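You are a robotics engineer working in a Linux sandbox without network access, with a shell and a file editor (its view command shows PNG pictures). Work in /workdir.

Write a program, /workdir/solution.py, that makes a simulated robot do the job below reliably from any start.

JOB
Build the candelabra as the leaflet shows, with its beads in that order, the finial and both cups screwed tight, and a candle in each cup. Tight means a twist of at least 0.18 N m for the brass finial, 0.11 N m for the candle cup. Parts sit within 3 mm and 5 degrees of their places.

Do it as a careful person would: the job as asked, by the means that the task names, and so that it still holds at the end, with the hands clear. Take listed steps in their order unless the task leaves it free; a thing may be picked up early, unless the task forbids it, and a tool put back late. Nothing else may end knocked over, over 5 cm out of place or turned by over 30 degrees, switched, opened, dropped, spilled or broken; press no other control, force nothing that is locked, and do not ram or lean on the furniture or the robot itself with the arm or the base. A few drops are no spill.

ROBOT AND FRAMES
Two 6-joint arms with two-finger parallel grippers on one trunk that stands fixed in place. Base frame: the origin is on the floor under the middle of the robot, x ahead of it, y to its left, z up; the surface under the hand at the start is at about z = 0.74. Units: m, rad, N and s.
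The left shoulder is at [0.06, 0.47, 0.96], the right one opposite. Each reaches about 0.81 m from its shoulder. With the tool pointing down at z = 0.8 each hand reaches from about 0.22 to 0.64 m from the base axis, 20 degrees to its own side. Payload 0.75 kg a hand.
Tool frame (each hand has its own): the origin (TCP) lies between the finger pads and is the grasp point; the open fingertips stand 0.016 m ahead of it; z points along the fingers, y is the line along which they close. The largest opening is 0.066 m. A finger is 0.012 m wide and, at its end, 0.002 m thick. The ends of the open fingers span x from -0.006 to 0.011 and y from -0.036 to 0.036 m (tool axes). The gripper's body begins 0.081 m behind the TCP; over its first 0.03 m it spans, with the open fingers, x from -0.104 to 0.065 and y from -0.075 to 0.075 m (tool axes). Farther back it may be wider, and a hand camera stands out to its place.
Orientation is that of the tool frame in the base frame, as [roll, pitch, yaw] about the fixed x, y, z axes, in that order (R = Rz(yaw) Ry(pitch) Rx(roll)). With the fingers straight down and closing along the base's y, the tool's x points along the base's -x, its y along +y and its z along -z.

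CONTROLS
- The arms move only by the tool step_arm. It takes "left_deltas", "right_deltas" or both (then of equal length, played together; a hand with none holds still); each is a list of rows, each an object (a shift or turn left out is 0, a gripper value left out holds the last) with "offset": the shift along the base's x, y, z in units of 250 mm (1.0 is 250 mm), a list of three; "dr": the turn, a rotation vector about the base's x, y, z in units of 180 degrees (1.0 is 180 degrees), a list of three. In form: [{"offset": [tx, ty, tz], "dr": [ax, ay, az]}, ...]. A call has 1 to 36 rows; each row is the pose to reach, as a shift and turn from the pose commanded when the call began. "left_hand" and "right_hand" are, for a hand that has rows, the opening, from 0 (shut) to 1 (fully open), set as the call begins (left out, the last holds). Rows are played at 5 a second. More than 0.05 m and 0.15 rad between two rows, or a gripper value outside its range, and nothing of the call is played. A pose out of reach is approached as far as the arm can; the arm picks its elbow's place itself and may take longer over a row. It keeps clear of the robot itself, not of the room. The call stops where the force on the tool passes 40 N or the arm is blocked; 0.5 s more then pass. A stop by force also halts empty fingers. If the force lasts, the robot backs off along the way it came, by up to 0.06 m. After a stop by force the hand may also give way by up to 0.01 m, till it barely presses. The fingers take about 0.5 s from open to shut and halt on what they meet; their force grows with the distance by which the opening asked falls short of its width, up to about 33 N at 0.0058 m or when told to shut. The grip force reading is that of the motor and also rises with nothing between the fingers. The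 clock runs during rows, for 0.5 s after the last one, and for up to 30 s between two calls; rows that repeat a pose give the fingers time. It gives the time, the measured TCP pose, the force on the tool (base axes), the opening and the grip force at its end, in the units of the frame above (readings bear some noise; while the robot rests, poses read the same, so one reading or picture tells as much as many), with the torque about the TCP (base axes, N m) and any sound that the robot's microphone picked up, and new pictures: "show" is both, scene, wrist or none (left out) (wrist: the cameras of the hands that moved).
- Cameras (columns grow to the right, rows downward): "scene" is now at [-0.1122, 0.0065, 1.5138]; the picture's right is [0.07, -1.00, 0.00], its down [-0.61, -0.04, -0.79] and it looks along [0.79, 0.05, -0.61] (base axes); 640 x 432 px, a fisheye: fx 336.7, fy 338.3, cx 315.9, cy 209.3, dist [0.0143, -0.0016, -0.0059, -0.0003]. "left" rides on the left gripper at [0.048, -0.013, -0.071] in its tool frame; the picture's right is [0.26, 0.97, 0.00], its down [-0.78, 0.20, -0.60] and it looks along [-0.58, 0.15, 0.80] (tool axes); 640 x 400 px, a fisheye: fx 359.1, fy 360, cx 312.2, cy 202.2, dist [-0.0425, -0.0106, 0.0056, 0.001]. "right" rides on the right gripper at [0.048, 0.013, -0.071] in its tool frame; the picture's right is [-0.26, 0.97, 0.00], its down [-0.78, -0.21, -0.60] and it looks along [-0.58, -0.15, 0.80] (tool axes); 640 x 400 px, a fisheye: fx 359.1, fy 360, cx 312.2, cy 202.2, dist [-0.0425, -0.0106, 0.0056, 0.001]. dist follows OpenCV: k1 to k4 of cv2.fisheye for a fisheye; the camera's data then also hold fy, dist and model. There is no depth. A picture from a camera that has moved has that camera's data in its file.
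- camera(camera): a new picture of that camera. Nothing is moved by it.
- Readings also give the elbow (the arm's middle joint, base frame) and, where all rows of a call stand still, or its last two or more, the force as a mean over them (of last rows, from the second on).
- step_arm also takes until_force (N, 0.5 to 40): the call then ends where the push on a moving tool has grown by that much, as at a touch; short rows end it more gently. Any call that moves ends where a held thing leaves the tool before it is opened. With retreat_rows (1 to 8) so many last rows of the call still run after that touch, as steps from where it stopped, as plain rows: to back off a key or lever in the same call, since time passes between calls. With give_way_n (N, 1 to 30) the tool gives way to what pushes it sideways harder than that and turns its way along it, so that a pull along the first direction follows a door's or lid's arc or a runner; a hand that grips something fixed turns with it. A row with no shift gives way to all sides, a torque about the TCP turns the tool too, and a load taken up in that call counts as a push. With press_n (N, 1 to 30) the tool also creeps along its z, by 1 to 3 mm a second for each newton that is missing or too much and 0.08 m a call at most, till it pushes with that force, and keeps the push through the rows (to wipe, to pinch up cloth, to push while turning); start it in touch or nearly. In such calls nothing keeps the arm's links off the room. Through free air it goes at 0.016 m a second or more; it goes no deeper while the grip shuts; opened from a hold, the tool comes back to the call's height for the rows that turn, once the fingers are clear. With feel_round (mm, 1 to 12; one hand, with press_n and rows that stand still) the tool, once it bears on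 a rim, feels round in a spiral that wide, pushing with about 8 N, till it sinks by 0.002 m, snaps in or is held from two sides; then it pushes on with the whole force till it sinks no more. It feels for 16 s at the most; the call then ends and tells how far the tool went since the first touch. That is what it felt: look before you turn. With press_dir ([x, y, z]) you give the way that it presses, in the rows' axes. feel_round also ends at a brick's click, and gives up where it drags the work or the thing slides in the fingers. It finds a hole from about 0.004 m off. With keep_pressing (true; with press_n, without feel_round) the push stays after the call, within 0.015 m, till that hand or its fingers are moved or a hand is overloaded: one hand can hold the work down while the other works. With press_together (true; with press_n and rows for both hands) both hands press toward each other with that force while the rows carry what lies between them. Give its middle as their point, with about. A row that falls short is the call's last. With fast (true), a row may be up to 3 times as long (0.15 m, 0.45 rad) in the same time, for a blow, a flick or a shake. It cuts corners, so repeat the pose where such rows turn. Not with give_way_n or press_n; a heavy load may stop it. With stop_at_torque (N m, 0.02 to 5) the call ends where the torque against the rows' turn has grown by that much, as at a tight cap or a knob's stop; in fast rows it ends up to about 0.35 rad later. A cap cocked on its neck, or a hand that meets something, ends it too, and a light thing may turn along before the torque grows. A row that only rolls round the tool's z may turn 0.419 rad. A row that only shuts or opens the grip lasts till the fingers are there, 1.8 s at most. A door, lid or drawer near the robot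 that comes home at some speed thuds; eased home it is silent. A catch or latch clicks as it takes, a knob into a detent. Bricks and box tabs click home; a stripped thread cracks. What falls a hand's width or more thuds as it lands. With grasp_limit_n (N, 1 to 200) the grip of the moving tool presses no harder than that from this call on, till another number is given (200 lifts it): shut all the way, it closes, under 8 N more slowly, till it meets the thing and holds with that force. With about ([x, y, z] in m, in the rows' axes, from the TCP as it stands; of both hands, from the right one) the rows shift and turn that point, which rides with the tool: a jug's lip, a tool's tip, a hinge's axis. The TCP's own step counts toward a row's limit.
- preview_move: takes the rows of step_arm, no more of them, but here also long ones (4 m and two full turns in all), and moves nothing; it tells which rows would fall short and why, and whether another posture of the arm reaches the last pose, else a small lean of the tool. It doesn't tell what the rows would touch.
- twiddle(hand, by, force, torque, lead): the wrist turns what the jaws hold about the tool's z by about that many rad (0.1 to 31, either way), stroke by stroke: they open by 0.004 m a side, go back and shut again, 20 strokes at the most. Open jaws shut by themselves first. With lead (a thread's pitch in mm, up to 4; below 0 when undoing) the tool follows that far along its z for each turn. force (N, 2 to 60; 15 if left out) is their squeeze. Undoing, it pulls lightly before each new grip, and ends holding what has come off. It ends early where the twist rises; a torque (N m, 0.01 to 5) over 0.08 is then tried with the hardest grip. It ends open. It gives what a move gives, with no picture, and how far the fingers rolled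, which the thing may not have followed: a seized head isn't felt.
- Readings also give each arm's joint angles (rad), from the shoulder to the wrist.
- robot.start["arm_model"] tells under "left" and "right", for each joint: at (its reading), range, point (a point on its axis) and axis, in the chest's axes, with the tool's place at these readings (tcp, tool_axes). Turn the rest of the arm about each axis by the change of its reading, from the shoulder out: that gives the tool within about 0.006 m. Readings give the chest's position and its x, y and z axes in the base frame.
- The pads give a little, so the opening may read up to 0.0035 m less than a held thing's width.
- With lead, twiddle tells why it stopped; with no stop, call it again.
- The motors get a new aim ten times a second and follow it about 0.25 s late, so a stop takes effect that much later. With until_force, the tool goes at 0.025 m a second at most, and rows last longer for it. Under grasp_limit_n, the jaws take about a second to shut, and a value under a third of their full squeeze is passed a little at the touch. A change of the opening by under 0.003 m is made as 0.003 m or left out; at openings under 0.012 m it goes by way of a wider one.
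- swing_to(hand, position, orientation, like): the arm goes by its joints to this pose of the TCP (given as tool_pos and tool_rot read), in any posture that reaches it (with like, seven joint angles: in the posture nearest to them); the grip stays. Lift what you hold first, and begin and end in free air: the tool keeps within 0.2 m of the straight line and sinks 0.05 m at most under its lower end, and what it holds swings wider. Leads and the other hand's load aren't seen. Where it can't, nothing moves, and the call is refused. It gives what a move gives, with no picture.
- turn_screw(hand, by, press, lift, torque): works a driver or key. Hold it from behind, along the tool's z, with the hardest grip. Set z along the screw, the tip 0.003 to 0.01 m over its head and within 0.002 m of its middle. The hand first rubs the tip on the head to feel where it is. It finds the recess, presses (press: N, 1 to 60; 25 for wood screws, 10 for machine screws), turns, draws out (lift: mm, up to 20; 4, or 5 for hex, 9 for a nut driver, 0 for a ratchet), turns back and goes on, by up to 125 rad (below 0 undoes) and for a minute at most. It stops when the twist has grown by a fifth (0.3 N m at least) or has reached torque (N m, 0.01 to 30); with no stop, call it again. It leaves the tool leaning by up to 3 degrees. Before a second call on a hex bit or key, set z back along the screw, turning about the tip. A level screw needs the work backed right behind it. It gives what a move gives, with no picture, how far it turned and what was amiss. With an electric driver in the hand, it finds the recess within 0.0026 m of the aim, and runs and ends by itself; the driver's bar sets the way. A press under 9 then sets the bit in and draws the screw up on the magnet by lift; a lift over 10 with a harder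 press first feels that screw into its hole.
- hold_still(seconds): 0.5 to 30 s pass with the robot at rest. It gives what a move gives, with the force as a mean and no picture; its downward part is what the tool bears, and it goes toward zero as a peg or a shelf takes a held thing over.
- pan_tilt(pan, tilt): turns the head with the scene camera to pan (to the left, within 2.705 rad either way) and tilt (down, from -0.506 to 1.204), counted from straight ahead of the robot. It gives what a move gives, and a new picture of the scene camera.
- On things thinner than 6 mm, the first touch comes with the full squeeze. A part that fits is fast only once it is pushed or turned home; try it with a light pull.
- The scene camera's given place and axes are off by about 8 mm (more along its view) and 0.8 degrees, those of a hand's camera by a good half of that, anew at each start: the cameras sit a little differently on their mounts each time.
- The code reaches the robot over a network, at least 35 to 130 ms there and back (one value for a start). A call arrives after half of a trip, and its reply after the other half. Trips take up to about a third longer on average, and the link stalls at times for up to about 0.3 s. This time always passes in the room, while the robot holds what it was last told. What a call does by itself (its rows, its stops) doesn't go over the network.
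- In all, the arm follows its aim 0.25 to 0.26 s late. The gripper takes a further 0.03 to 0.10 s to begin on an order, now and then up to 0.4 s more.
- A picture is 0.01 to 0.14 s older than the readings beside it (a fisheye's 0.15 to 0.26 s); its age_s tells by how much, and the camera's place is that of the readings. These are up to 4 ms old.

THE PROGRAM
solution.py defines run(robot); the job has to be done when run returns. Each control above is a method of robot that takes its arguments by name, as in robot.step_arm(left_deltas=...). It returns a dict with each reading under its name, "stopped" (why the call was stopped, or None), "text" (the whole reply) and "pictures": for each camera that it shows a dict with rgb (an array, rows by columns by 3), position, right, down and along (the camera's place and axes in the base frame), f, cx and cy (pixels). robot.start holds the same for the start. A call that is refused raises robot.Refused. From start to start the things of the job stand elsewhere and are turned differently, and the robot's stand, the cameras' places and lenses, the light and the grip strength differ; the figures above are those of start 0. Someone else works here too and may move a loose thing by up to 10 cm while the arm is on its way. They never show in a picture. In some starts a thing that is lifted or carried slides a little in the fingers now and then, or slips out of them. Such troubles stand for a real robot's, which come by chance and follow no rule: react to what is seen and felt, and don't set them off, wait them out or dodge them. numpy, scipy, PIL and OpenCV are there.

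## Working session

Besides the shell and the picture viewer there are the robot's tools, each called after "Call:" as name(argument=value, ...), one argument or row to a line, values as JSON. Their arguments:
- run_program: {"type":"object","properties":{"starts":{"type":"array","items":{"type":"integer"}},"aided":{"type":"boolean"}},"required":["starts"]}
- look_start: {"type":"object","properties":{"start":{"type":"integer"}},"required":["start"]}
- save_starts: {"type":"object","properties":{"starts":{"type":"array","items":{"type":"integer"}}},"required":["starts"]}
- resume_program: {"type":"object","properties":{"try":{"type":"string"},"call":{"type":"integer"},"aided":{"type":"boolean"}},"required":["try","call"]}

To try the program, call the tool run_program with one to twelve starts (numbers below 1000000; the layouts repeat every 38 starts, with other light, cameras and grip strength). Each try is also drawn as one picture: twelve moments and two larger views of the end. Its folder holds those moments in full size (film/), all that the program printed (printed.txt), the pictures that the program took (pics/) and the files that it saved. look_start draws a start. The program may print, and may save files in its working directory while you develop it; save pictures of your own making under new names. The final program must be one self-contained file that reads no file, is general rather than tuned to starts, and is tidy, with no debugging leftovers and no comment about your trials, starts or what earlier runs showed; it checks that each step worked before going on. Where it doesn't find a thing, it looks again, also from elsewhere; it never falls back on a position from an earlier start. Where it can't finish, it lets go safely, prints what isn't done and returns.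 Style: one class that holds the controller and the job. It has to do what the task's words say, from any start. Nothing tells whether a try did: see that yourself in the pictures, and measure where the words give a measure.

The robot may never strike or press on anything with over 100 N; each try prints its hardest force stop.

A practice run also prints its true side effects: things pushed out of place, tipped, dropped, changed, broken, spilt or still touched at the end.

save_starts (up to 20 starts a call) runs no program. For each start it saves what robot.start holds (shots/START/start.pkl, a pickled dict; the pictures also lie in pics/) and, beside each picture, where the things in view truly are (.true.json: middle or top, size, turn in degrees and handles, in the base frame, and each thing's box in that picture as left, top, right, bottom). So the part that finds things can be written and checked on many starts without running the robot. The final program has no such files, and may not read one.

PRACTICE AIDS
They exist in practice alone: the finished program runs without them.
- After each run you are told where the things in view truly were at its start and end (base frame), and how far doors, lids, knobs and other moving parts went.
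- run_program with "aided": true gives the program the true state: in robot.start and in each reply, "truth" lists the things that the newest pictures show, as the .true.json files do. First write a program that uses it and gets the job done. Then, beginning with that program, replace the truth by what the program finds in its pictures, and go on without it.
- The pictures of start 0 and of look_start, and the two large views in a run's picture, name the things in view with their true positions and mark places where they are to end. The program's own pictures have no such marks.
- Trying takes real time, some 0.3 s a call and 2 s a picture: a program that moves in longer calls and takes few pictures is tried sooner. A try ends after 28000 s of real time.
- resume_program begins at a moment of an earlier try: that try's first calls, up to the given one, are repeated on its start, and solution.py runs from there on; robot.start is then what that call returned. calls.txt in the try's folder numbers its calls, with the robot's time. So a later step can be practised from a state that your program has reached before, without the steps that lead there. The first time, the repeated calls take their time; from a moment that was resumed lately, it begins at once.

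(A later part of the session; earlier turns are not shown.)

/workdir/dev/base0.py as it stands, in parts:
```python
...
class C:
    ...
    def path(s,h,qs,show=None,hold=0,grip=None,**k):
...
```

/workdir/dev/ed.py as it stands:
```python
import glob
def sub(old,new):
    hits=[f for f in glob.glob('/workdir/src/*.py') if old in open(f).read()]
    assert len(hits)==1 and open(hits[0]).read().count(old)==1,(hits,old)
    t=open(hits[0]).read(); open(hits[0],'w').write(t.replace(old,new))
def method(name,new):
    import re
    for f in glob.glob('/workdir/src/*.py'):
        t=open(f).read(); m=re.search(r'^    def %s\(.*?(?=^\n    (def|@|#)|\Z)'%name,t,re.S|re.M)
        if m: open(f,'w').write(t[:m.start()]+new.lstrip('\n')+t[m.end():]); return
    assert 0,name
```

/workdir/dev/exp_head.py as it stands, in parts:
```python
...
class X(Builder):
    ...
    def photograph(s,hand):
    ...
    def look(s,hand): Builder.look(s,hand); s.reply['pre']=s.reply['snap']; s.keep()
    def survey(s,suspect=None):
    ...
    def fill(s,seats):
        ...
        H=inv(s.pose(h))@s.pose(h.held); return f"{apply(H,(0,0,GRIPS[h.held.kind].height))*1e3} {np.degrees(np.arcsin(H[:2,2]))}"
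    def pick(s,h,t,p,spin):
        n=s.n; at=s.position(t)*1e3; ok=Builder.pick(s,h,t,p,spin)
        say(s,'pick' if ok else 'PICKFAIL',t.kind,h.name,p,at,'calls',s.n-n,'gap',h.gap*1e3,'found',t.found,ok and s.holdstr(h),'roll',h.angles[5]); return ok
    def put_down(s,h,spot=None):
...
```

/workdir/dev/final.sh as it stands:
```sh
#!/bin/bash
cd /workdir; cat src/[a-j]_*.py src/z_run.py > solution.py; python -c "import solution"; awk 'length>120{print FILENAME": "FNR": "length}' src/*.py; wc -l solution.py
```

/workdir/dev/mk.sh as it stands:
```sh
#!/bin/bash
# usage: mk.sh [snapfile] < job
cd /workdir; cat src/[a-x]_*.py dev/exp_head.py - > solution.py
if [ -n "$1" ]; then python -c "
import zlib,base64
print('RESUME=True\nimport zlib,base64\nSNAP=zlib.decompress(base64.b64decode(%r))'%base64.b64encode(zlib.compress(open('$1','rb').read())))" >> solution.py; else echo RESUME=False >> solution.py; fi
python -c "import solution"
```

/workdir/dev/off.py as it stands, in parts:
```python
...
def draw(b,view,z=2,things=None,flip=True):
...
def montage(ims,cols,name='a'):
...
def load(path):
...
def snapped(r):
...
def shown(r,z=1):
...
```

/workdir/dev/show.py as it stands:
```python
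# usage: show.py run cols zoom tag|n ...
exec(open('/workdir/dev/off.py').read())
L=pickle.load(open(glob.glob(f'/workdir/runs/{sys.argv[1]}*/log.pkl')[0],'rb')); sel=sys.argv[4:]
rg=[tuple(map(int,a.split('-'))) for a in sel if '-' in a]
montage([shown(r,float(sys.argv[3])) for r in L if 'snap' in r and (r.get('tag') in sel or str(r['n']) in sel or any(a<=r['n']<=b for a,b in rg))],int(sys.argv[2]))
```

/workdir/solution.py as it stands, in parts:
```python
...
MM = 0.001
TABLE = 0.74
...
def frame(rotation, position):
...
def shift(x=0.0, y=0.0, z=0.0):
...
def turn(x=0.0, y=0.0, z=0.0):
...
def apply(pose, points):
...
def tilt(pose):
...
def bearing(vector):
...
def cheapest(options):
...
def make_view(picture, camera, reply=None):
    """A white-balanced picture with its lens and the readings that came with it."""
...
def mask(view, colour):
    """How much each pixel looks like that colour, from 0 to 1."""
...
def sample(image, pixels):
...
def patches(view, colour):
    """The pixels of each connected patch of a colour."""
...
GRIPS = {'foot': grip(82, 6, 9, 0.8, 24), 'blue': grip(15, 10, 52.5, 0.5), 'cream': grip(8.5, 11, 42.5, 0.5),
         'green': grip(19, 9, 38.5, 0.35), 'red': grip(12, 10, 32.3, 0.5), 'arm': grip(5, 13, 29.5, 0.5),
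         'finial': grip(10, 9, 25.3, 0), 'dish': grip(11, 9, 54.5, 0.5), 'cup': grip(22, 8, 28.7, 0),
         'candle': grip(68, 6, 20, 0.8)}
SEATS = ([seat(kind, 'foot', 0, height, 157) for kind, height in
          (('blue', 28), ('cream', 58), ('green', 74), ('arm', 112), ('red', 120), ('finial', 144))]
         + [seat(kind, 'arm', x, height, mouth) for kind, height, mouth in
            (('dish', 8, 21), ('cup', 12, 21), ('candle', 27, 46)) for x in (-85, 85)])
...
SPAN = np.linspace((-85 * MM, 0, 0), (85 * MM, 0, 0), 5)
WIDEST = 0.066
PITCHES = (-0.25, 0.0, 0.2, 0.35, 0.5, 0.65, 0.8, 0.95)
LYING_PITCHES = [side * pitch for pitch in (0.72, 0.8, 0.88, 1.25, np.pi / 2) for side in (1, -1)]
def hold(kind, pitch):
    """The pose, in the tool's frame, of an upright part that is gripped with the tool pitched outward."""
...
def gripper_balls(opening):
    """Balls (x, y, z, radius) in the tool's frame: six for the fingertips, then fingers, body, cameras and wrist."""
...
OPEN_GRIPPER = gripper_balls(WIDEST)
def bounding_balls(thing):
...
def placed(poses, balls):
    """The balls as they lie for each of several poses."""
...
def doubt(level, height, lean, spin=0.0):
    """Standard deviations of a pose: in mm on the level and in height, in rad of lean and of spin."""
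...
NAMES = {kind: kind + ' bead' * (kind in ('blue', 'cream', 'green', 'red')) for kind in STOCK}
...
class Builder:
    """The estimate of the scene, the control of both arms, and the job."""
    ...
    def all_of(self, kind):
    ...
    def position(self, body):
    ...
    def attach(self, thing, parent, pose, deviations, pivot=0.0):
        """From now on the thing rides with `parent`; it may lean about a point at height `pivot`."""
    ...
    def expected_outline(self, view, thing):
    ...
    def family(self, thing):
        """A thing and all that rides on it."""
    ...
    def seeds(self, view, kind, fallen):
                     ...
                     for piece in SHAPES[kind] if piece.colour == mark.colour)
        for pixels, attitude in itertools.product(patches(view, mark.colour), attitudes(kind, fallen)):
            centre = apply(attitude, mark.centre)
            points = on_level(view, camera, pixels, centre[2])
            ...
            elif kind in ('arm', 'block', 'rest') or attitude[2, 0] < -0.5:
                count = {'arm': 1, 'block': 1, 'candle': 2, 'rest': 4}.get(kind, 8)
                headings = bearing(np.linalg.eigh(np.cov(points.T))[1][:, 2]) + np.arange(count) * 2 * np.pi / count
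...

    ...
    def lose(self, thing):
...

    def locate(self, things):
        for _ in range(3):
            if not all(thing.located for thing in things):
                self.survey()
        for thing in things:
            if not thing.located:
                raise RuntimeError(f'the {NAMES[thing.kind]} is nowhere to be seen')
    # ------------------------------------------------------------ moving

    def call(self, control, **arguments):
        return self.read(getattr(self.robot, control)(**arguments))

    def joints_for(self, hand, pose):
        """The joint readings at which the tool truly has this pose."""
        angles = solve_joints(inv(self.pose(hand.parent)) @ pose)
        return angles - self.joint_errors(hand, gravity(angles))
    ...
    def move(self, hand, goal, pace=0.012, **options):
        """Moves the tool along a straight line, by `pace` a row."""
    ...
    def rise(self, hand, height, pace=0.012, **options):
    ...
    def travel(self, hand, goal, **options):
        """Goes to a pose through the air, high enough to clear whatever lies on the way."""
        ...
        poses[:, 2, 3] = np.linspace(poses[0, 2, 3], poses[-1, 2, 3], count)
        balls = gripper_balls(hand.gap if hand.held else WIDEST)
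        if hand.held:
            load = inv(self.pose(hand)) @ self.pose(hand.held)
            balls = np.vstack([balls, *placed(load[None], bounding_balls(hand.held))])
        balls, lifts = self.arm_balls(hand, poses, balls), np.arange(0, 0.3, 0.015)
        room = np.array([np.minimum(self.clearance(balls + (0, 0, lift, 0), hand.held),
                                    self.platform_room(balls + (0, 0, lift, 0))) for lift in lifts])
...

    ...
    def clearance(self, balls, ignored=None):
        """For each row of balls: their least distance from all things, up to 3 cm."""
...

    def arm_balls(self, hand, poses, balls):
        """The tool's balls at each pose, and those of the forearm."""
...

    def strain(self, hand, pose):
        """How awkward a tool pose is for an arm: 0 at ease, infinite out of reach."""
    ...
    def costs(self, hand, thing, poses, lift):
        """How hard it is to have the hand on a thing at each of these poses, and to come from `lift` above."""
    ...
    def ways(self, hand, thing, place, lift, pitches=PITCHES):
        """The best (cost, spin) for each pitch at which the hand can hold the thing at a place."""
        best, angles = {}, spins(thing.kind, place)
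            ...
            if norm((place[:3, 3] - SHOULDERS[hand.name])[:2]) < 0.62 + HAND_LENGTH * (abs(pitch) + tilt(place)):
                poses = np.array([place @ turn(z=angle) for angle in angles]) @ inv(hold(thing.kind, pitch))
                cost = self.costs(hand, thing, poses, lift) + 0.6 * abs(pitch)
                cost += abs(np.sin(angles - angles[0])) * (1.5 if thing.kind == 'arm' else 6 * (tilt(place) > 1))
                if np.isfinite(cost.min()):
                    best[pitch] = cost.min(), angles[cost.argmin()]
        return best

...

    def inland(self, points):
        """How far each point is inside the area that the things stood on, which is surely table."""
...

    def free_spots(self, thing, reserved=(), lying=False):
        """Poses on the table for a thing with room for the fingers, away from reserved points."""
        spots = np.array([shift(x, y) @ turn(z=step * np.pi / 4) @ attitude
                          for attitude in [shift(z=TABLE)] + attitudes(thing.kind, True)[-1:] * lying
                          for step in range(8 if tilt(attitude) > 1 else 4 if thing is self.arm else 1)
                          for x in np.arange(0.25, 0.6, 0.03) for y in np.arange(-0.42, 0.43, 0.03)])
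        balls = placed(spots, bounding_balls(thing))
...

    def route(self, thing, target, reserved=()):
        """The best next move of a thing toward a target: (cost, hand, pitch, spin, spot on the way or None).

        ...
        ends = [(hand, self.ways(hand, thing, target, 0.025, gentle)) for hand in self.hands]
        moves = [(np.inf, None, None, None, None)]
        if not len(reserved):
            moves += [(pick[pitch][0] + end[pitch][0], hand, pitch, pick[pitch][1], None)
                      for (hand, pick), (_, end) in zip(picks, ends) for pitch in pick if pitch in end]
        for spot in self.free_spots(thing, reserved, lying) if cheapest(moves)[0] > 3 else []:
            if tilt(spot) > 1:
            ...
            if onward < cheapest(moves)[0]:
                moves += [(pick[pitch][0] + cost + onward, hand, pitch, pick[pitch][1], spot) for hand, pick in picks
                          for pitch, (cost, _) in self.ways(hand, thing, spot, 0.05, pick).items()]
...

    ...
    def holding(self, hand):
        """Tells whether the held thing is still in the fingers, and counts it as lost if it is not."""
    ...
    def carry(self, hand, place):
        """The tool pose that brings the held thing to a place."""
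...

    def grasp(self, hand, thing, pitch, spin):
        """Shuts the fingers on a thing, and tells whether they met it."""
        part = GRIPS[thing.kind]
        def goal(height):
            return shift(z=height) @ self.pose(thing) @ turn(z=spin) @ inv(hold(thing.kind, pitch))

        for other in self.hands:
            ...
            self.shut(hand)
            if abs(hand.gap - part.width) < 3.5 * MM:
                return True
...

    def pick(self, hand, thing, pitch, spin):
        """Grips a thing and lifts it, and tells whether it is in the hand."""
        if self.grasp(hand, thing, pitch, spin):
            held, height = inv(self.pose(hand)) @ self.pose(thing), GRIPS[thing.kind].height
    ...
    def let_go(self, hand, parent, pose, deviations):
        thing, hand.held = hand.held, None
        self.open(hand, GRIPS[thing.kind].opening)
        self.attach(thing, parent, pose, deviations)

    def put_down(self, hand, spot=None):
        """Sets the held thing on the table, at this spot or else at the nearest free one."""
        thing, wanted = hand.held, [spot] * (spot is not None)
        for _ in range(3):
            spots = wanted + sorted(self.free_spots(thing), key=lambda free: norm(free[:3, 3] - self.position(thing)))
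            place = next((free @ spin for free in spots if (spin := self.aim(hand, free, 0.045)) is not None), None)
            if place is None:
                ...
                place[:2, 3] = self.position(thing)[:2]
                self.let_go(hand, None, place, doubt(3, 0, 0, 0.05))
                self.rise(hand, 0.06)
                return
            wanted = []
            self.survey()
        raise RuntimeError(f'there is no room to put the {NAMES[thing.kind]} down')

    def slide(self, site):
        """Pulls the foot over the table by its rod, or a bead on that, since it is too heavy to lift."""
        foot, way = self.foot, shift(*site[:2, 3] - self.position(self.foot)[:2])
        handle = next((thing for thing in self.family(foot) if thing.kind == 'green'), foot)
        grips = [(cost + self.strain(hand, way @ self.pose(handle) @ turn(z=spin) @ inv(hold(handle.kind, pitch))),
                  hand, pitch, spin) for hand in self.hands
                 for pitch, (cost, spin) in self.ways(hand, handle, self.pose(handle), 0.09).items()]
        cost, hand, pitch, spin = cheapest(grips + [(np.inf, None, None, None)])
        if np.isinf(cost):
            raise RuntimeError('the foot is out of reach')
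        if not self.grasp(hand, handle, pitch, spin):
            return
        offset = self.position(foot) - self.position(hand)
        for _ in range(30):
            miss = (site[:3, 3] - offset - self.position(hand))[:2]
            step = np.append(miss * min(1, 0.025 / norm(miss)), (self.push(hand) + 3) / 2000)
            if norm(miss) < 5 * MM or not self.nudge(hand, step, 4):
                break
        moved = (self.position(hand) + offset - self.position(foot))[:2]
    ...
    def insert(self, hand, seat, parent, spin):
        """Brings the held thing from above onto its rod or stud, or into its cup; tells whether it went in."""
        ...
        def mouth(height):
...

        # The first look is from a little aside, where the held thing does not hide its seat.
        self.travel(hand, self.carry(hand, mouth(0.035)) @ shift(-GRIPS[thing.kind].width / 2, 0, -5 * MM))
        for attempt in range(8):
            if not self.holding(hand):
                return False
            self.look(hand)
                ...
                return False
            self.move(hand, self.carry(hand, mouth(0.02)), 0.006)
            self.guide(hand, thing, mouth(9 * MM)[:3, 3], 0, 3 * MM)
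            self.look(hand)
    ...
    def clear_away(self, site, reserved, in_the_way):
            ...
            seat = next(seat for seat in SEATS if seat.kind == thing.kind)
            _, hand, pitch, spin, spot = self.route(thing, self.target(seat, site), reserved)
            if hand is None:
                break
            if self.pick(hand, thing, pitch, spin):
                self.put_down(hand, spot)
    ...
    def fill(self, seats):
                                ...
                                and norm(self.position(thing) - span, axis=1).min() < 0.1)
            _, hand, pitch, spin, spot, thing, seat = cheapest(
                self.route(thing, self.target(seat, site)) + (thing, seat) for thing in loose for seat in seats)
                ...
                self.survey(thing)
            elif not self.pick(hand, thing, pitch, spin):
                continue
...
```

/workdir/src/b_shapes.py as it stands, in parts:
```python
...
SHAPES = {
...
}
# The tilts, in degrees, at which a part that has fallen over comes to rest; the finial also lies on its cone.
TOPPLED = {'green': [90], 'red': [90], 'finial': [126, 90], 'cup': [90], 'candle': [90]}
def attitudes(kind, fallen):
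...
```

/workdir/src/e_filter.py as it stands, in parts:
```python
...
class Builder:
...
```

View /workdir/view/a.png

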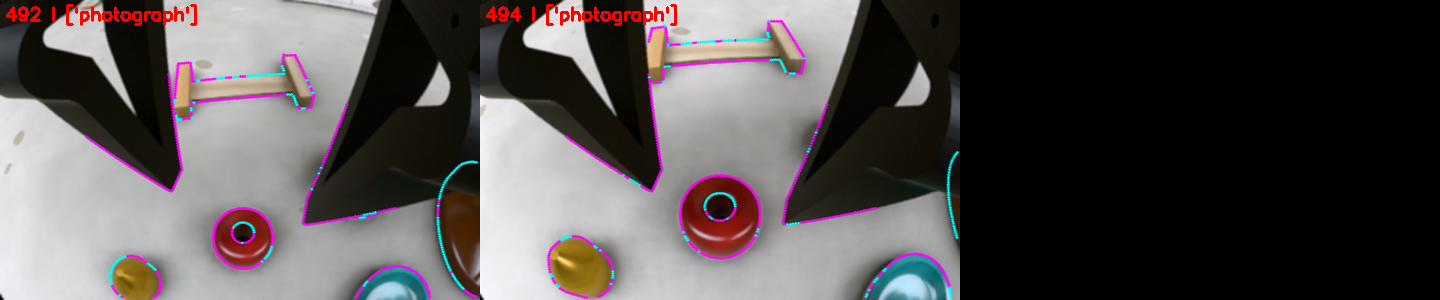

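```bash
cd /workdir; export OMP_NUM_THREADS=1; sed -i "s|{sys.argv\[1\]}\*/log.pkl|{sys.argv[1]}/log.pkl|" dev/show.py; cat > /tmp/v.py <<'E'
exec(open('/workdir/dev/off.py').read())
ims=[]
for f in sorted(glob.glob('runs/02[4-8]*/steps.txt')+glob.glob('runs/03*/steps.txt')):
    k=None
    for l in open(f):
        w=l.split()
        if len(w)>4 and w[1]=='pick': k=(w[2],float(w[4]),int(w[0]),w[3]); n=0
        elif len(w)>1 and w[1]=='in' and k: n+=1
        elif len(w)>1 and w[1] in('mounted','MOUNTFAIL') and k and n:
            if n>1: print(f[5:-10],k,n)
            if n>1 and f>'runs/027':
                L=pickle.load(open(f[:-9]+'log.pkl','rb')); ims+=[shown(r,.7) for r in L if 'snap' in r and r['n']>k[2]][:1]
            k=None
montage(ims[-6:],3)
E
python /tmp/v.py
```

```text
026_start15 ('dish', 0.0, 562, 'right') 5
026_start15 ('dish', 0.5, 713, 'right') 2
026_start7 ('dish', 0.0, 564, 'right') 4
027_start59 ('blue', -0.25, 70, 'left') 2
028_start22 ('blue', 0.35, 102, 'left') 2
028_start22 ('finial', 0.0, 715, 'left') 3
028_start22 ('finial', 0.0, 986, 'left') 2
028_start3 ('candle', 0.0, 1398, 'right') 8
030_start33 ('red', -0.25, 412, 'left') 5
032_start3 ('blue', 0.2, 136, 'left') 2
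032_start31 ('dish', -0.25, 595, 'left') 4
032_start32 ('dish', 0.0, 741, 'left') 2
032_start35 ('candle', 0.8, 1136, 'right') 8
032_start36 ('blue', 0.35, 135, 'right') 2
032_start36 ('dish', 0.0, 766, 'right') 8
032_start37 ('cup', 0.0, 884, 'left') 2
```

View /workdir/view/a.png

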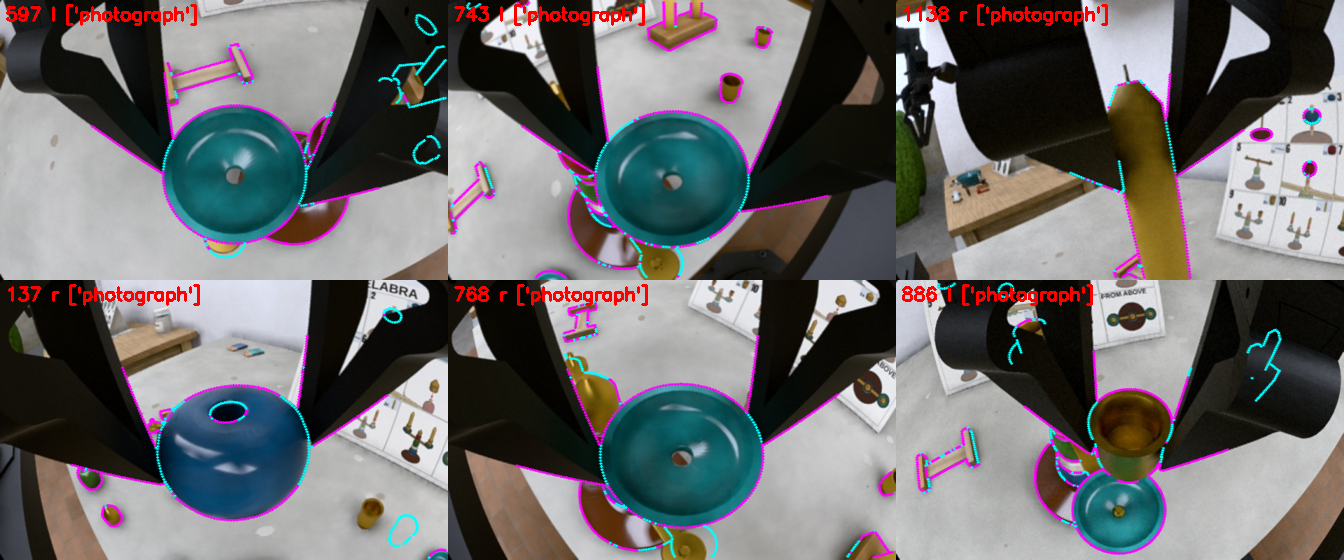

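```bash
cd /workdir; ls runs/*/steps.txt | wc -l; for f in $(grep -l 'left the tool' runs/*/steps.txt); do echo -n "${f:5:12} grip $(grep -h ' tight' $f | tail -1 | awk '{print $NF}'): "; grep -A1 'left the tool' $f | grep -v -E '#|^--' | awk '{printf "%s:%s:%s ",$1,$2,$3}'; echo; done; grep -A12 '1398 pick' runs/028_start3/steps.txt | cut -c1-140
```

```text
36
026_start14/ grip 33.2: 696:PICKFAIL:cup 
027_start3/s grip : 144:PUTBACK:blue 
027_start59/ grip : 164:MOUNTFAIL:cream 544:PICKFAIL:finial 
028_start3/s grip 30.1: 106:PICKFAIL:blue 1232:put:cup 
032_start3/s grip : 294:PICKFAIL:green 341:PICKFAIL:green 461:MOUNTFAIL:arm 
032_start32/ grip 23.1: 218:PICKFAIL:cream 921:MOUNTFAIL:cup 
032_start36/ grip 22.0: 314:MOUNTFAIL:green 
1398 pick candle right 0.0 [ 492.2 -160.8  746.3] calls 15 gap 19.7 found 0.68 [2.5 0.  6.9] [0.6 0.5] roll 0.02
1402 DROP FAIL candle 0.45
1419   in [0.7 1.1 6.2] of 21.0 calls 4 F 14.7 found 0.26 0.85 None [11.1 -0.8 14.4] [-7.1  0.3]
1440   in [ 0.1 -0.3  0.1] of 21.0 calls 12 F 7.4 found 0.43 0.89 None [ 5.5 -0.  21.4] [-2.6  0.1]
1469   in [-0.3 -0.1 -2.7] of 21.0 calls 18 F 6.7 found 0.55 0.9 None [ 4.2 -0.1 24.6] [-8.4 -1.5]
1498   in [ 0.1 -0.1 -3.7] of 21.0 calls 17 F 11.6 found 0.39 0.85 None [ 4.  -0.3 25. ] [-8.5 -1.2]
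1518   in [ 0.3  1.4 -2.1] of 21.0 calls 10 F 12.1 found 0.5 0.92 None [ 3.9 -0.2 23.2] [-1.7 -0.4]
1542   in [ 0.2 -0.7 -2.2] of 21.0 calls 14 F 6.8 found 0.56 0.92 None [ 4.2 -0.1 24.2] [-7.2 -1.8]
1570   in [ 0.4  0.  -3.2] of 21.0 calls 16 F 6.7 found 0.49 0.85 None [ 4.1 -0.1 24.5] [-7.1 -1.7]
1606   in [  0.6   0.  -18.5] of 21.0 calls 26 F 10.9 found 0.47 1.0 None [ 4.4 -0.1 21.9] [0.7 0.1]
1610 mounted candle found 0.71 [-0.   0.   0.9] T(262,-94,879 y-39 t0) 
1610 == candle t=2149 real=2235 cpu=156
1623 pick candle right 0.35 [ 513.7 -227.6  746.4] calls 13 gap 19.7 found 0.75 [ 2.8 -0.1  6.3] [-20.1  -0.4] roll -0.15
```

```bash
cd /workdir; python - <<'E'
import sys; sys.path.insert(0,'dev')
from ed import *
t=open('src/b_shapes.py').read(); i=t.index('# The tilts, in degrees')
open('src/b_shapes.py','w').write(t[:i]+'''# The tilts, in degrees, at which a part that has fallen over comes to rest.
TOPPLED = {'green': [90], 'red': [90], 'arm': [133, 90], 'finial': [126, 90], 'cup': [90], 'candle': [90]}


def resting(kind, degrees):
    """The pose of a thing that touches the table with this tilt; the arm tilts about its length."""
    tilted = turn(x=np.radians(degrees)) if kind == 'arm' else turn(y=np.radians(degrees))
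    lowest = min(apply(tilted, piece.points)[:, 2].min() for piece in SHAPES[kind])
    return shift(z=TABLE - lowest) @ tilted


''')
sub('''        for pixels, attitude in itertools.product(patches(view, mark.colour), attitudes(kind, fallen)):
''','''        attitudes = [resting(kind, degrees) for degrees in [0] + TOPPLED.get(kind, []) * fallen]
        for pixels, attitude in itertools.product(patches(view, mark.colour), attitudes):
''')
sub("count = {'arm': 1, 'block'","count = {'arm': 1 + fallen, 'block'")
sub('''                          for attitude in [shift(z=TABLE)] + attitudes(thing.kind, True)[-1:] * lying
                          for step in range(8 if tilt(attitude) > 1 else 4 if thing is self.arm else 1)
''','''                          for attitude in (resting(thing.kind, degrees) for degrees in tilts)
                          for step in range(8 if tilt(attitude) else 4 if thing is self.arm else 1)
''')
sub("def free_spots(self, thing, reserved=(), lying=False):","def free_spots(self, thing, tilts, reserved=()):")
sub("self.free_spots(thing, reserved, lying) if","self.free_spots(thing, [0] + [90] * lying, reserved) if")
# stances instead of (pitch, spin)
sub('''        """The best (cost, spin) for each pitch at which the hand can hold the thing at a place."""''',
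    '''        """For each pitch at which the hand can hold a thing at a place: the least cost and the tool's pose on it."""''')
sub('''                poses = np.array([place @ turn(z=angle) for angle in angles]) @ inv(hold(thing.kind, pitch))
                cost = self.costs(hand, thing, poses, lift) + 0.6 * abs(pitch)
''','''                stances = np.array([turn(z=angle) for angle in angles]) @ inv(hold(thing.kind, pitch))
                cost = self.costs(hand, thing, place @ stances, lift) + 0.6 * abs(pitch)
''')
sub("cost.min(), angles[cost.argmin()]","cost.min(), stances[cost.argmin()]")
sub("(cost, hand, pitch, spin, spot on the way or None).","(cost, hand, stance, spot on the way or None).")
sub("moves = [(np.inf, None, None, None, None)]","moves = [(np.inf, None, None, None)]")
sub("end[pitch][0], hand, pitch, pick[pitch][1], None)","end[pitch][0], hand, pick[pitch][1], None)")
sub("onward, hand, pitch, pick[pitch][1], spot)","onward, hand, pick[pitch][1], spot)")
sub('''    def grasp(self, hand, thing, pitch, spin):
        """Shuts the fingers on a thing, and tells whether they met it."""''','''    def grasp(self, hand, thing, stance, width=None):
        """Shuts the fingers on a thing, with the tool at `stance` in its frame, and tells whether they met it."""''')
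sub("self.pose(thing) @ turn(z=spin) @ inv(hold(thing.kind, pitch))\n","self.pose(thing) @ stance\n")
sub("if abs(hand.gap - part.width) < 3.5 * MM:","if abs(hand.gap - (width or part.width)) < 3.5 * MM:")
sub("def pick(self, hand, thing, pitch, spin):","def pick(self, hand, thing, stance):")
sub("if self.grasp(hand, thing, pitch, spin):","if self.grasp(hand, thing, stance):")
sub('''        grips = [(cost + self.strain(hand, way @ self.pose(handle) @ turn(z=spin) @ inv(hold(handle.kind, pitch))),
                  hand, pitch, spin) for hand in self.hands
                 for pitch, (cost, spin) in self.ways(hand, handle, self.pose(handle), 0.09).items()]
        cost, hand, pitch, spin = cheapest(grips + [(np.inf, None, None, None)])
''','''        grips = [(cost + self.strain(hand, way @ self.pose(handle) @ stance), hand, stance) for hand in self.hands
                 for cost, stance in self.ways(hand, handle, self.pose(handle), 0.09).values()]
        cost, hand, stance = cheapest(grips + [(np.inf, None, None)])
''')
sub("self.grasp(hand, handle, pitch, spin)","self.grasp(hand, handle, stance)")
sub("_, hand, pitch, spin, spot = self.route","_, hand, stance, spot = self.route")
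sub("            if self.pick(hand, thing, pitch, spin):","            if self.pick(hand, thing, stance):")
sub("_, hand, pitch, spin, spot, thing, seat = ","_, hand, stance, spot, thing, seat = ")
sub("elif not self.pick(hand, thing, pitch, spin):","elif not self.pick(hand, thing, stance):")
sub('''    def put_down(self, hand, spot=None):
        """Sets the held thing on the table, at this spot or else at the nearest free one."""
        thing, wanted = hand.held, [spot] * (spot is not None)
        for _ in range(3):
            spots = wanted + sorted(self.free_spots(thing), key=lambda free: norm(free[:3, 3] - self.position(thing)))
''','''    def put_down(self, hand, spot=None, degrees=0):
        """Sets the held thing on the table, at this spot or else, with that tilt, at the nearest free one."""
        thing, wanted = hand.held, [spot] * (spot is not None)
        for _ in range(3):
            spots = self.free_spots(thing, [degrees])
            spots = wanted + list(spots[norm(spots[:, :3, 3] - self.position(thing), axis=1).argsort()])
''')
sub('''                self.let_go(hand, None, place, doubt(3, 0, 0, 0.05))
                self.rise(hand, 0.06)
                return
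            wanted = []
            self.survey()
        raise RuntimeError(f'there is no room to put the {NAMES[thing.kind]} down')
''','''                self.let_go(hand, None, place, doubt(3, 0, 0, 0.05))
                self.move(hand, self.pose(hand) @ shift(z=-0.025))
                self.rise(hand, 0.04)
                return
            wanted = []
            self.survey()
        raise RuntimeError(f'there is no room to put the {NAMES[thing.kind]} down')

    def turn_arm_over(self):
        """Takes the arm, fallen on its edge or back, by its faces and sets it down so that it tips the right way up."""
        arm, place, half = self.arm, self.pose(self.arm), ARM_THICKNESS / 2
        level = shift(*apply(place, (0, 0, half))[:2], TABLE + 8 * MM) @ turn(z=bearing(place[:3, 0]))
        _, hand, stance = cheapest([(cost + 10 * abs(stance[0, 1]), hand, stance) for hand in self.hands
                                    for cost, stance in self.ways(hand, arm, level, 0.05).values()]
                                   + [(np.inf, None, None)])
        if hand is None:
            raise RuntimeError('the arm is out of reach')
        if self.grasp(hand, arm, inv(place) @ level @ stance, ARM_THICKNESS):
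            tool = self.pose(hand)
            across = tool[:3, 1] * np.sign(stance[1, 1])
            middle = shift(*(tool @ inv(stance))[:2, 3]) @ turn(z=bearing(across) - np.pi / 2)
            if self.lift(hand, arm, middle @ shift(y=half) @ resting('arm', 90)):
                self.put_down(hand, degrees=48)
            self.lose(arm)
''')
method('pick','''
    def lift(self, hand, thing, pose):
        """Lifts the thing that is gripped at this pose, and tells whether it is still in the hand."""
        self.attach(thing, hand, pose, doubt(1, 1, 0.03, 0.03), GRIPS[thing.kind].height)
        hand.held = thing
        self.rise(hand, 0.045, 0.008)
        if self.holding(hand):
            self.look(hand)
        return self.holding(hand)

    def pick(self, hand, thing, stance):
        """Grips a thing, which centres it between the fingers, and lifts it; tells whether that worked."""
        if not self.grasp(hand, thing, stance):
            return False
        held = inv(self.pose(hand)) @ self.pose(thing)
        held[1, 3] -= apply(held, (0, 0, GRIPS[thing.kind].height))[1]
        return self.lift(hand, thing, self.pose(hand) @ held)
''')
sub('''        self.open(hand, GRIPS[thing.kind].opening)
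        self.attach(thing, parent, pose, deviations)''','''        self.open(hand, min(GRIPS[thing.kind].opening, 2 * hand.gap))
        self.attach(thing, parent, pose, deviations)''')
sub("WIDEST = 0.066\n","WIDEST, ARM_THICKNESS = 66 * MM, 8 * MM\n")
method('locate','''
    def locate(self, things):
        """Makes sure that the places of these things are known, and that they can be taken."""
        for attempts_left in range(6, -1, -1):
            lost = [thing for thing in things if not thing.located]
            if not lost and not (self.arm in things and tilt(self.pose(self.arm)) > 1):
                return
            if not attempts_left:
                raise RuntimeError(f'the {NAMES[lost[0].kind]} is not to be seen' if lost else 'the arm is upside down')
            if lost:
                self.survey()
            else:
                self.turn_arm_over()

''')
sub('''        balls = gripper_balls(hand.gap if hand.held else WIDEST)
        if hand.held:
            load = inv(self.pose(hand)) @ self.pose(hand.held)
            balls = np.vstack([balls, *placed(load[None], bounding_balls(hand.held))])
        balls, lifts = self.arm_balls(hand, poses, balls), np.arange(0, 0.3, 0.015)
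''','''        balls, lifts = self.arm_balls(hand, poses, self.tool_balls(hand)), np.arange(0, 0.3, 0.015)
''')
sub('''    def arm_balls(self''','''    def tool_balls(self, hand):
        """Balls, in the tool's frame, round the gripper and what it holds."""
        if not hand.held:
            return OPEN_GRIPPER
        load = inv(self.pose(hand)) @ self.pose(hand.held)
        return np.vstack([gripper_balls(hand.gap), *placed(load[None], bounding_balls(hand.held))])

    def arm_balls(self''')
sub('''    def inland(self''','''    def vantages(self, hand, above):
        """Tool poses round the one that holds a part above its seat; first those from which most of that is seen."""
        view, options = self.photograph(hand), [(0, self.carry(hand, above))]
        poses = np.array([shift(radius * np.cos(angle), radius * np.sin(angle), radius / 4) @ self.carry(hand, above)
                          for radius in (0.02, 0.04, 0.065, 0.1) for angle in np.arange(12) * np.pi / 6])
        free = self.clearance(self.arm_balls(hand, poses, self.tool_balls(hand)), hand.held) > 0.012
        for pose in poses[free & np.isfinite([self.strain(hand, pose) for pose in poses])]:
            hand.angles, seen = self.joints_for(hand, pose), 0
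            seat = apply(inv(self.pose(hand.camera)), above[:3, 3])
            for member in self.family(self.foot):
                if line := self.expected_outline(view, member):
                    clear = sample(mask(view, 'black'), line.pixels[None])[0] < 0.5
                    if line.share * clear.mean() > 0.2:
                        seen += np.exp(-norm(line.points[clear] - seat, axis=1) / 0.04).sum()
            options.append((seen * np.exp(-norm(pose - options[0][1]) / 0.08), pose))
        self.read(view.reply)
        return [pose for _, pose in sorted(options, key=lambda option: -option[0])]

    def inland(self''')
sub('''        # The first look is from a little aside, where the held thing does not hide its seat.
        self.travel(hand, self.carry(hand, mouth(0.035)) @ shift(-GRIPS[thing.kind].width / 2, 0, -5 * MM))
        for attempt in range(8):
            if not self.holding(hand):
''','''        for attempt, vantage in zip(range(8), itertools.cycle(self.vantages(hand, mouth(0.035)))):
            self.travel(hand, vantage)
            if not self.holding(hand):
''')
sub('''            self.move(hand, self.carry(hand, mouth(0.02)), 0.006)
''','''            self.move(hand, self.carry(hand, mouth(0.026)), 0.009)
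''')
t=open('dev/exp_head.py').read()
t=t.replace("def pick(s,h,t,p,spin):\n        n=s.n; at=s.position(t)*1e3; ok=Builder.pick(s,h,t,p,spin)","def pick(s,h,t,st):\n        n=s.n; at=s.position(t)*1e3; p=np.arctan2(-st[2,0],-st[2,2])+1e-9; ok=Builder.pick(s,h,t,st)")
open('dev/exp_head.py','w').write(t)
E
dev/final.sh; grep -n -E 'attitudes\(|spin\b' solution.py | cut -c1-130; cat > dev/vant.py <<'E'
exec(open('/workdir/dev/off.py').read())
ims=[]
for d,n in [a.split(':') for a in sys.argv[1:]]:
    L=pickle.load(open(f'/workdir/runs/{d}/log.pkl','rb')); r=[r for r in L if r['n']==int(n)][0]; b=snapped(r); (c,p),=r['pictures'].items(); h=[h for h in b.hands if h.name==c][0]
    v=make_view(p,h.camera,r); b.photograph=lambda h:v; t=h.held
    seat=min([s for s in SEATS if s.kind==t.kind],key=lambda s:norm((b.pose(b.all_of(s.parent)[0])@s.place)[:2,3]-b.position(t)[:2]))
    A=frame(b.pose(t)[:3,:3],(b.pose(b.all_of(seat.parent)[0])@seat.place@shift(z=seat.depth+.035))[:3,3]); G=b.carry(h,A)
    t0=time.time(); V=b.vantages(h,A); print(t.kind,len(V),f'{time.time()-t0:.1f}s',*[((inv(G)@x)[:3,3]*1e3).round() for x in V[:4]])
    h.angles=b.joints_for(h,V[0]); ims.append(draw(b,v,.6,b.family(b.foot)))
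montage(ims,3)
E
export OMP_NUM_THREADS=1; python dev/vant.py 032_start31:597 032_start32:743 032_start35:1138 032_start36:137 032_start36:768 032_start37:886
```

```text
1530 solution.py
479:def doubt(level, height, lean, spin=0.0):
480:    """Standard deviations of a pose: in mm on the level and in height, in rad of lean and of spin."""
481:    return np.array([level * MM, level * MM, height * MM, lean, lean, spin])
1240:            place = next((free @ spin for free in spots if (spin := self.aim(hand, free, 0.045)) is not None), None)
1300:    def insert(self, hand, seat, parent, spin):
1305:            return self.pose(parent) @ seat.place @ shift(z=seat.depth + height) @ spin
1395:        spin = self.aim(hand, self.pose(parent) @ seat.place @ shift(z=seat.depth) @ heading, 0.02)
1396:        if spin is None or not self.insert(hand, seat, parent, heading @ spin):
1410:            self.let_go(hand, parent, self.pose(parent) @ seat.place @ heading @ spin, doubt(1, 2, 0.015, 0.05))
dish 45 0.9s [ 62. -25.   0.] [-33.  15. -19.] [-21.  31. -16.] [-34.  51. -27.]
dish 45 0.8s [-34. -20. -11.] [-31. -57. -18.] [-55. -33. -18.] [-19. -35. -11.]
candle 33 0.6s [ 22.  85. -54.] [-0.  0.  0.] [-11. -17.   4.] [-16.  -9.   9.]
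blue 39 0.1s [-2. 20. -4.] [-11.  17.  -1.] [ -2. -20.  -5.] [-3. 40. -8.]
dish 40 0.7s [-20. -34. -11.] [-19.  35. -10.] [-31.  57. -16.] [ -0. -65. -17.]
cup 48 1.3s [-19.  -5.  -5.] [-14. -14.  -5.] [-14.  14.  -6.] [-5. 19. -5.]
```

View /workdir/view/a.png

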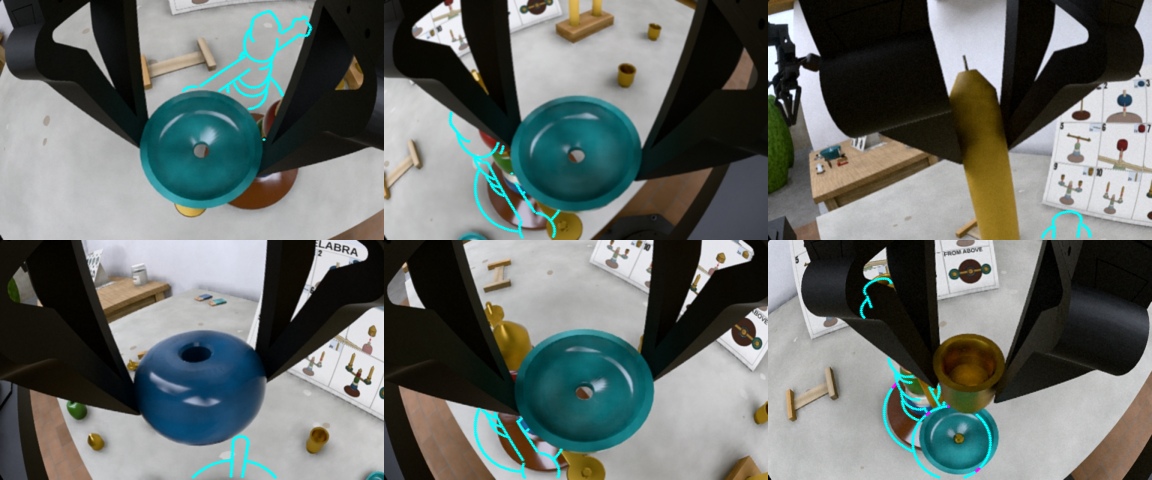

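```bash
cd /workdir; python - <<'E'
import sys; sys.path.insert(0,'dev')
from ed import *
method('vantages','''
    def vantages(self, hand, above):
        """Tool poses round the one that holds a part above its seat; first those that show most of the work."""
        view, start = self.photograph(hand), self.carry(hand, above)
        options = [(0, start)]
        for radius, angle, nod in itertools.product((0.02, 0.04, 0.065, 0.1), np.arange(12) * np.pi / 6, (0, 0.3)):
            pose, seen = shift(radius * np.cos(angle), radius * np.sin(angle), radius / 4) @ start @ turn(y=nod), 0
            room = self.clearance(self.arm_balls(hand, pose[None], self.tool_balls(hand)), hand.held)
            if room < 0.012 or np.isinf(self.strain(hand, pose)):
                continue
            hand.angles = self.joints_for(hand, pose)
            seat = apply(inv(self.pose(hand.camera)), above[:3, 3])
            for member in self.family(self.foot):
                if line := self.expected_outline(view, member):
                    clear = sample(mask(view, 'black'), line.pixels[None])[0] < 0.5
                    if line.share * clear.mean() > 0.2:
                        seen += np.exp(-norm(line.points[clear] - seat, axis=1) / 0.04).sum()
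            options.append((seen * np.exp(-radius / 0.08 - 3 * nod), pose))
        self.read(view.reply)
        return [pose for _, pose in sorted(options, key=lambda option: -option[0])]
''')
E
export OMP_NUM_THREADS=1; python dev/vant.py 032_start31:597 032_start32:743 032_start35:1138 032_start36:137 032_start36:768 032_start37:886; ls runs/032_start35/*.pkl runs/032_start3/*.pkl runs/032_start36/*.pkl | tr '\n' ' '
```

```text
dish 89 1.6s [ 62. -25.   0.] [-33.  15. -19.] [-34.  51. -27.] [-21.  31. -16.]
dish 89 1.5s [-34. -20. -11.] [-31. -57. -18.] [-55. -33. -18.] [-19. -35. -11.]
candle 39 0.7s [ 22.  85. -54.] [ 27. -34. -51.] [ 42. -53. -78.] [ 30.  31. -51.]
blue 51 0.3s [-2. 20. -4.] [-11.  17.  -1.] [ -2. -20.  -5.] [-3. 40. -8.]
dish 60 1.2s [-20. -34. -11.] [-19.  35. -10.] [-31.  57. -16.] [ -0. -65. -17.]
cup 96 2.6s [-19.  -5.  -5.] [-14. -14.  -5.] [-14.  14.  -6.] [-5. 19. -5.]
runs/032_start3/log.pkl runs/032_start3/snap_210.pkl runs/032_start3/snap_278.pkl runs/032_start3/snap_31.pkl runs/032_start3/snap_443.pkl runs/032_start35/log.pkl runs/032_start35/snap_1048.pkl runs/032_start35/snap_1123.pkl runs/032_start35/snap_212.pkl runs/032_start35/snap_283.pkl runs/032_start35/snap_31.pkl runs/032_start35/snap_349.pkl runs/032_start35/snap_408.pkl runs/032_start35/snap_473.pkl runs/032_start35/snap_666.pkl runs/032_start35/snap_724.pkl runs/032_start35/snap_778.pkl runs/032_start35/snap_893.pkl runs/032_start36/log.pkl runs/032_start36/snap_1066.pkl runs/032_start36/snap_1119.pkl runs/032_start36/snap_1227.pkl runs/032_start36/snap_1384.pkl runs/032_start36/snap_1442.pkl runs/032_start36/snap_225.pkl runs/032_start36/snap_296.pkl runs/032_start36/snap_31.pkl runs/032_start36/snap_408.pkl runs/032_start36/snap_508.pkl runs/032_start36/snap_579.pkl runs/032_start36/snap_750.pkl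 
```

View /workdir/view/a.png

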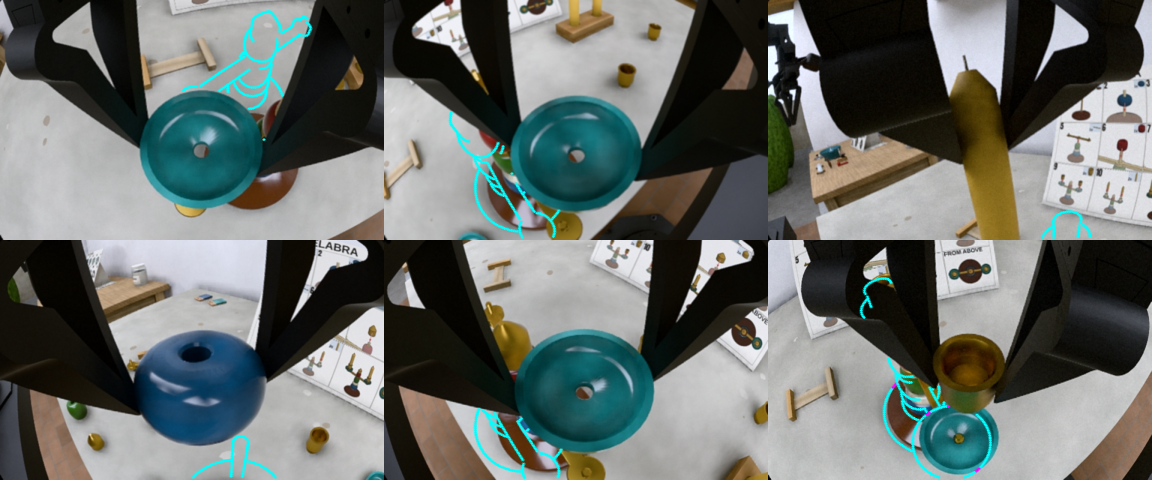

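```bash
cd /workdir; python - <<'E'
import sys; sys.path.insert(0,'dev')
from ed import *
sub('''    def vantages(self, hand, above):
        """Tool poses round the one that holds a part above its seat; first those that show most of the work."""
        view, start = self.photograph(hand), self.carry(hand, above)
''','''    def vantages(self, hand, mouth):
        """Tool poses that hold a part near the mouth of its seat; first those that show most of the seat."""
        view, start = self.photograph(hand), self.carry(hand, shift(z=0.035) @ mouth)
''')
sub("above[:3, 3])","mouth[:3, 3])")
sub("-radius / 0.08 - 3 * nod","-radius / 0.08 - 2 * nod")
sub("self.vantages(hand, mouth(0.035))","self.vantages(hand, mouth(0))")
E
sed -i 's/seat.depth+.035/seat.depth/; s/G=b.carry(h,A)/G=b.carry(h,shift(z=.035)@A)/' dev/vant.py; export OMP_NUM_THREADS=1; python dev/vant.py 032_start31:597 032_start35:1138 032_start36:768; dev/mk.sh runs/032_start35/snap_1123.pkl <<'E'
def job(s,robot): s.fill(s.open_seats())
E
```

```text
dish 89 1.6s [-21.  31. -16.] [-33.  15. -19.] [-34.  51. -27.] [ 62. -25.   0.]
candle 39 0.7s [ 22.  85. -54.] [ 27. -34. -51.] [ 42. -53. -78.] [ 30.  31. -51.]
dish 60 1.2s [-20. -34. -11.] [ -0. -65. -17.] [-31.  57. -16.] [-19.  35. -10.]
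```

Call:
resume_program(
  try="032_start35",
  call=1123,
  aided=true,
)

```text
start 35: the program ran to its end; ended at 1350 s after 50 calls; force stops 0; side effects: none; picture: runs/033_start35/film.png
truly, at the start (base frame, m): candelabra foot middle [0.523, 0.122, 0.818], turned -174.0 degrees; blue clay bead middle [0.392, 0.187, 0.755], turned -85.0 degrees; cream clay bead middle [0.371, 0.275, 0.748], turned -87.0 degrees; green clay bead middle [0.394, 0.04, 0.759], turned -70.0 degrees; candelabra arm middle [0.333, 0.442, 0.75], turned 157.0 degrees; red clay bead middle [0.319, 0.139, 0.752], turned -142.0 degrees; drip dish middle [0.29, 0.055, 0.746], turned -95.0 degrees; beeswax candle middle [0.554, -0.107, 0.795], turned -85.0 degrees; drip dish middle [0.354, -0.225, 0.746], turned -30.0 degrees; beeswax candle middle [0.56, -0.177, 0.795], turned -85.0 degrees; brass finial middle [0.381, -0.054, 0.756], turned 80.0 degrees; candle cup middle [0.315, -0.1, 0.757], turned -122.0 degrees; candle cup middle [0.469, -0.133, 0.757], turned 165.0 degrees; arm rest middle [0.545, 0.29, 0.747], turned -90.0 degrees; candle block middle [0.557, -0.142, 0.753], turned -85.0 degrees
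truly, at the end (base frame, m): candelabra foot middle [0.341, 0.057, 0.818], turned -153.0 degrees; blue clay bead middle [0.342, 0.056, 0.783], turned -109.0 degrees; cream clay bead middle [0.341, 0.057, 0.806], turned -112.0 degrees; green clay bead middle [0.342, 0.057, 0.833], turned -85.0 degrees; candelabra arm middle [0.341, 0.056, 0.862], turned -144.0 degrees; red clay bead middle [0.342, 0.056, 0.872], turned -155.0 degrees; drip dish middle [0.409, 0.106, 0.866], turned -98.0 degrees; beeswax candle middle [0.41, 0.107, 0.928], turned -135.0 degrees; drip dish middle [0.273, 0.007, 0.866], turned -7.0 degrees; beeswax candle middle [0.273, 0.006, 0.928], turned -55.0 degrees; brass finial middle [0.341, 0.057, 0.899], turned 75.0 degrees; candle cup middle [0.41, 0.107, 0.881], turned -140.0 degrees; candle cup middle [0.273, 0.006, 0.881], turned -177.0 degrees; arm rest middle [0.545, 0.29, 0.747], turned -90.0 degrees; candle block middle [0.556, -0.142, 0.753], turned -86.0 degrees; leaflet middle [0.759, 0.029, 0.873], turned -96.0 degrees
```

```bash
cd /workdir; cat runs/033_start35/steps.txt | cut -c1-160; dev/mk.sh runs/032_start3/snap_443.pkl <<'E'
def job(s,robot):
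    s.lose(s.arm)
    for h in s.hands: s.anchor(h)
    s.fill(s.open_seats()[:1])
E
```

```text
1123 == candle t=1298 real=1455 cpu=1
1140 pick candle right 0.8 [ 551.6 -104.1  746.3] calls 17 gap 19.8 found 0.99 [ 1.9 -0.1  6.7] [-45.4   0. ] roll -1.55
1169   in [  0.6   1.7 -18.6] of 21.0 calls 22 F 9.1 found 0.98 None None [ 1.6 -0.3  7. ] [-45.9  -0.2]
1173 mounted candle found 1.0 [-0.1  0.3 -0. ] T(410,107,879 y-135 t0) 
1173 END real=1544 cpu=5
```

Call:
resume_program(
  try="032_start3",
  call=461,
  aided=true,
)

```text
start 3: the program ran to its end; ended at 1184 s after 310 calls; force stops 0; side effects: candle arm was dropped, not set down; picture: runs/034_start3/film.png
truly, at the start (base frame, m): candelabra foot middle [0.473, -0.018, 0.818], turned -92.0 degrees; blue clay bead middle [0.387, 0.187, 0.755], turned 137.0 degrees; cream clay bead middle [0.328, 0.094, 0.748], turned -117.0 degrees; green clay bead middle [0.304, 0.194, 0.759], turned -41.0 degrees; candelabra arm middle [0.483, 0.403, 0.75], turned -171.0 degrees; red clay bead middle [0.278, 0.29, 0.752], turned 68.0 degrees; drip dish middle [0.402, -0.194, 0.746], turned -8.0 degrees; beeswax candle middle [0.49, -0.16, 0.795], turned -72.0 degrees; drip dish middle [0.324, -0.285, 0.746], turned 15.0 degrees; beeswax candle middle [0.511, -0.227, 0.795], turned -72.0 degrees; brass finial middle [0.254, 0.036, 0.756], turned -77.0 degrees; candle cup middle [0.329, -0.06, 0.757], turned 152.0 degrees; candle cup middle [0.522, 0.145, 0.757], turned -138.0 degrees; candle block middle [0.501, -0.194, 0.753], turned -72.0 degrees
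truly, at the end (base frame, m): candelabra foot middle [0.312, -0.012, 0.818], turned -113.0 degrees; blue clay bead middle [0.313, -0.012, 0.783], turned 108.0 degrees; cream clay bead middle [0.313, -0.012, 0.806], turned -135.0 degrees; green clay bead middle [0.313, -0.013, 0.833], turned -91.0 degrees; candelabra arm middle [0.286, 0.583, 0.749], turned 19.0 degrees; red clay bead middle [0.278, 0.29, 0.752], turned 68.0 degrees; drip dish middle [0.402, -0.194, 0.746], turned -8.0 degrees; beeswax candle middle [0.49, -0.16, 0.795], turned -72.0 degrees; drip dish middle [0.324, -0.285, 0.746], turned 15.0 degrees; beeswax candle middle [0.511, -0.227, 0.795], turned -72.0 degrees; brass finial middle [0.429, 0.121, 0.756], turned -74.0 degrees; candle cup middle [0.395, -0.269, 0.757], turned 124.0 degrees; candle cup middle [0.522, 0.145, 0.757], turned -138.0 degrees
en' if lost else 'the arm is upside down')
RuntimeError: the arm is upside down
```

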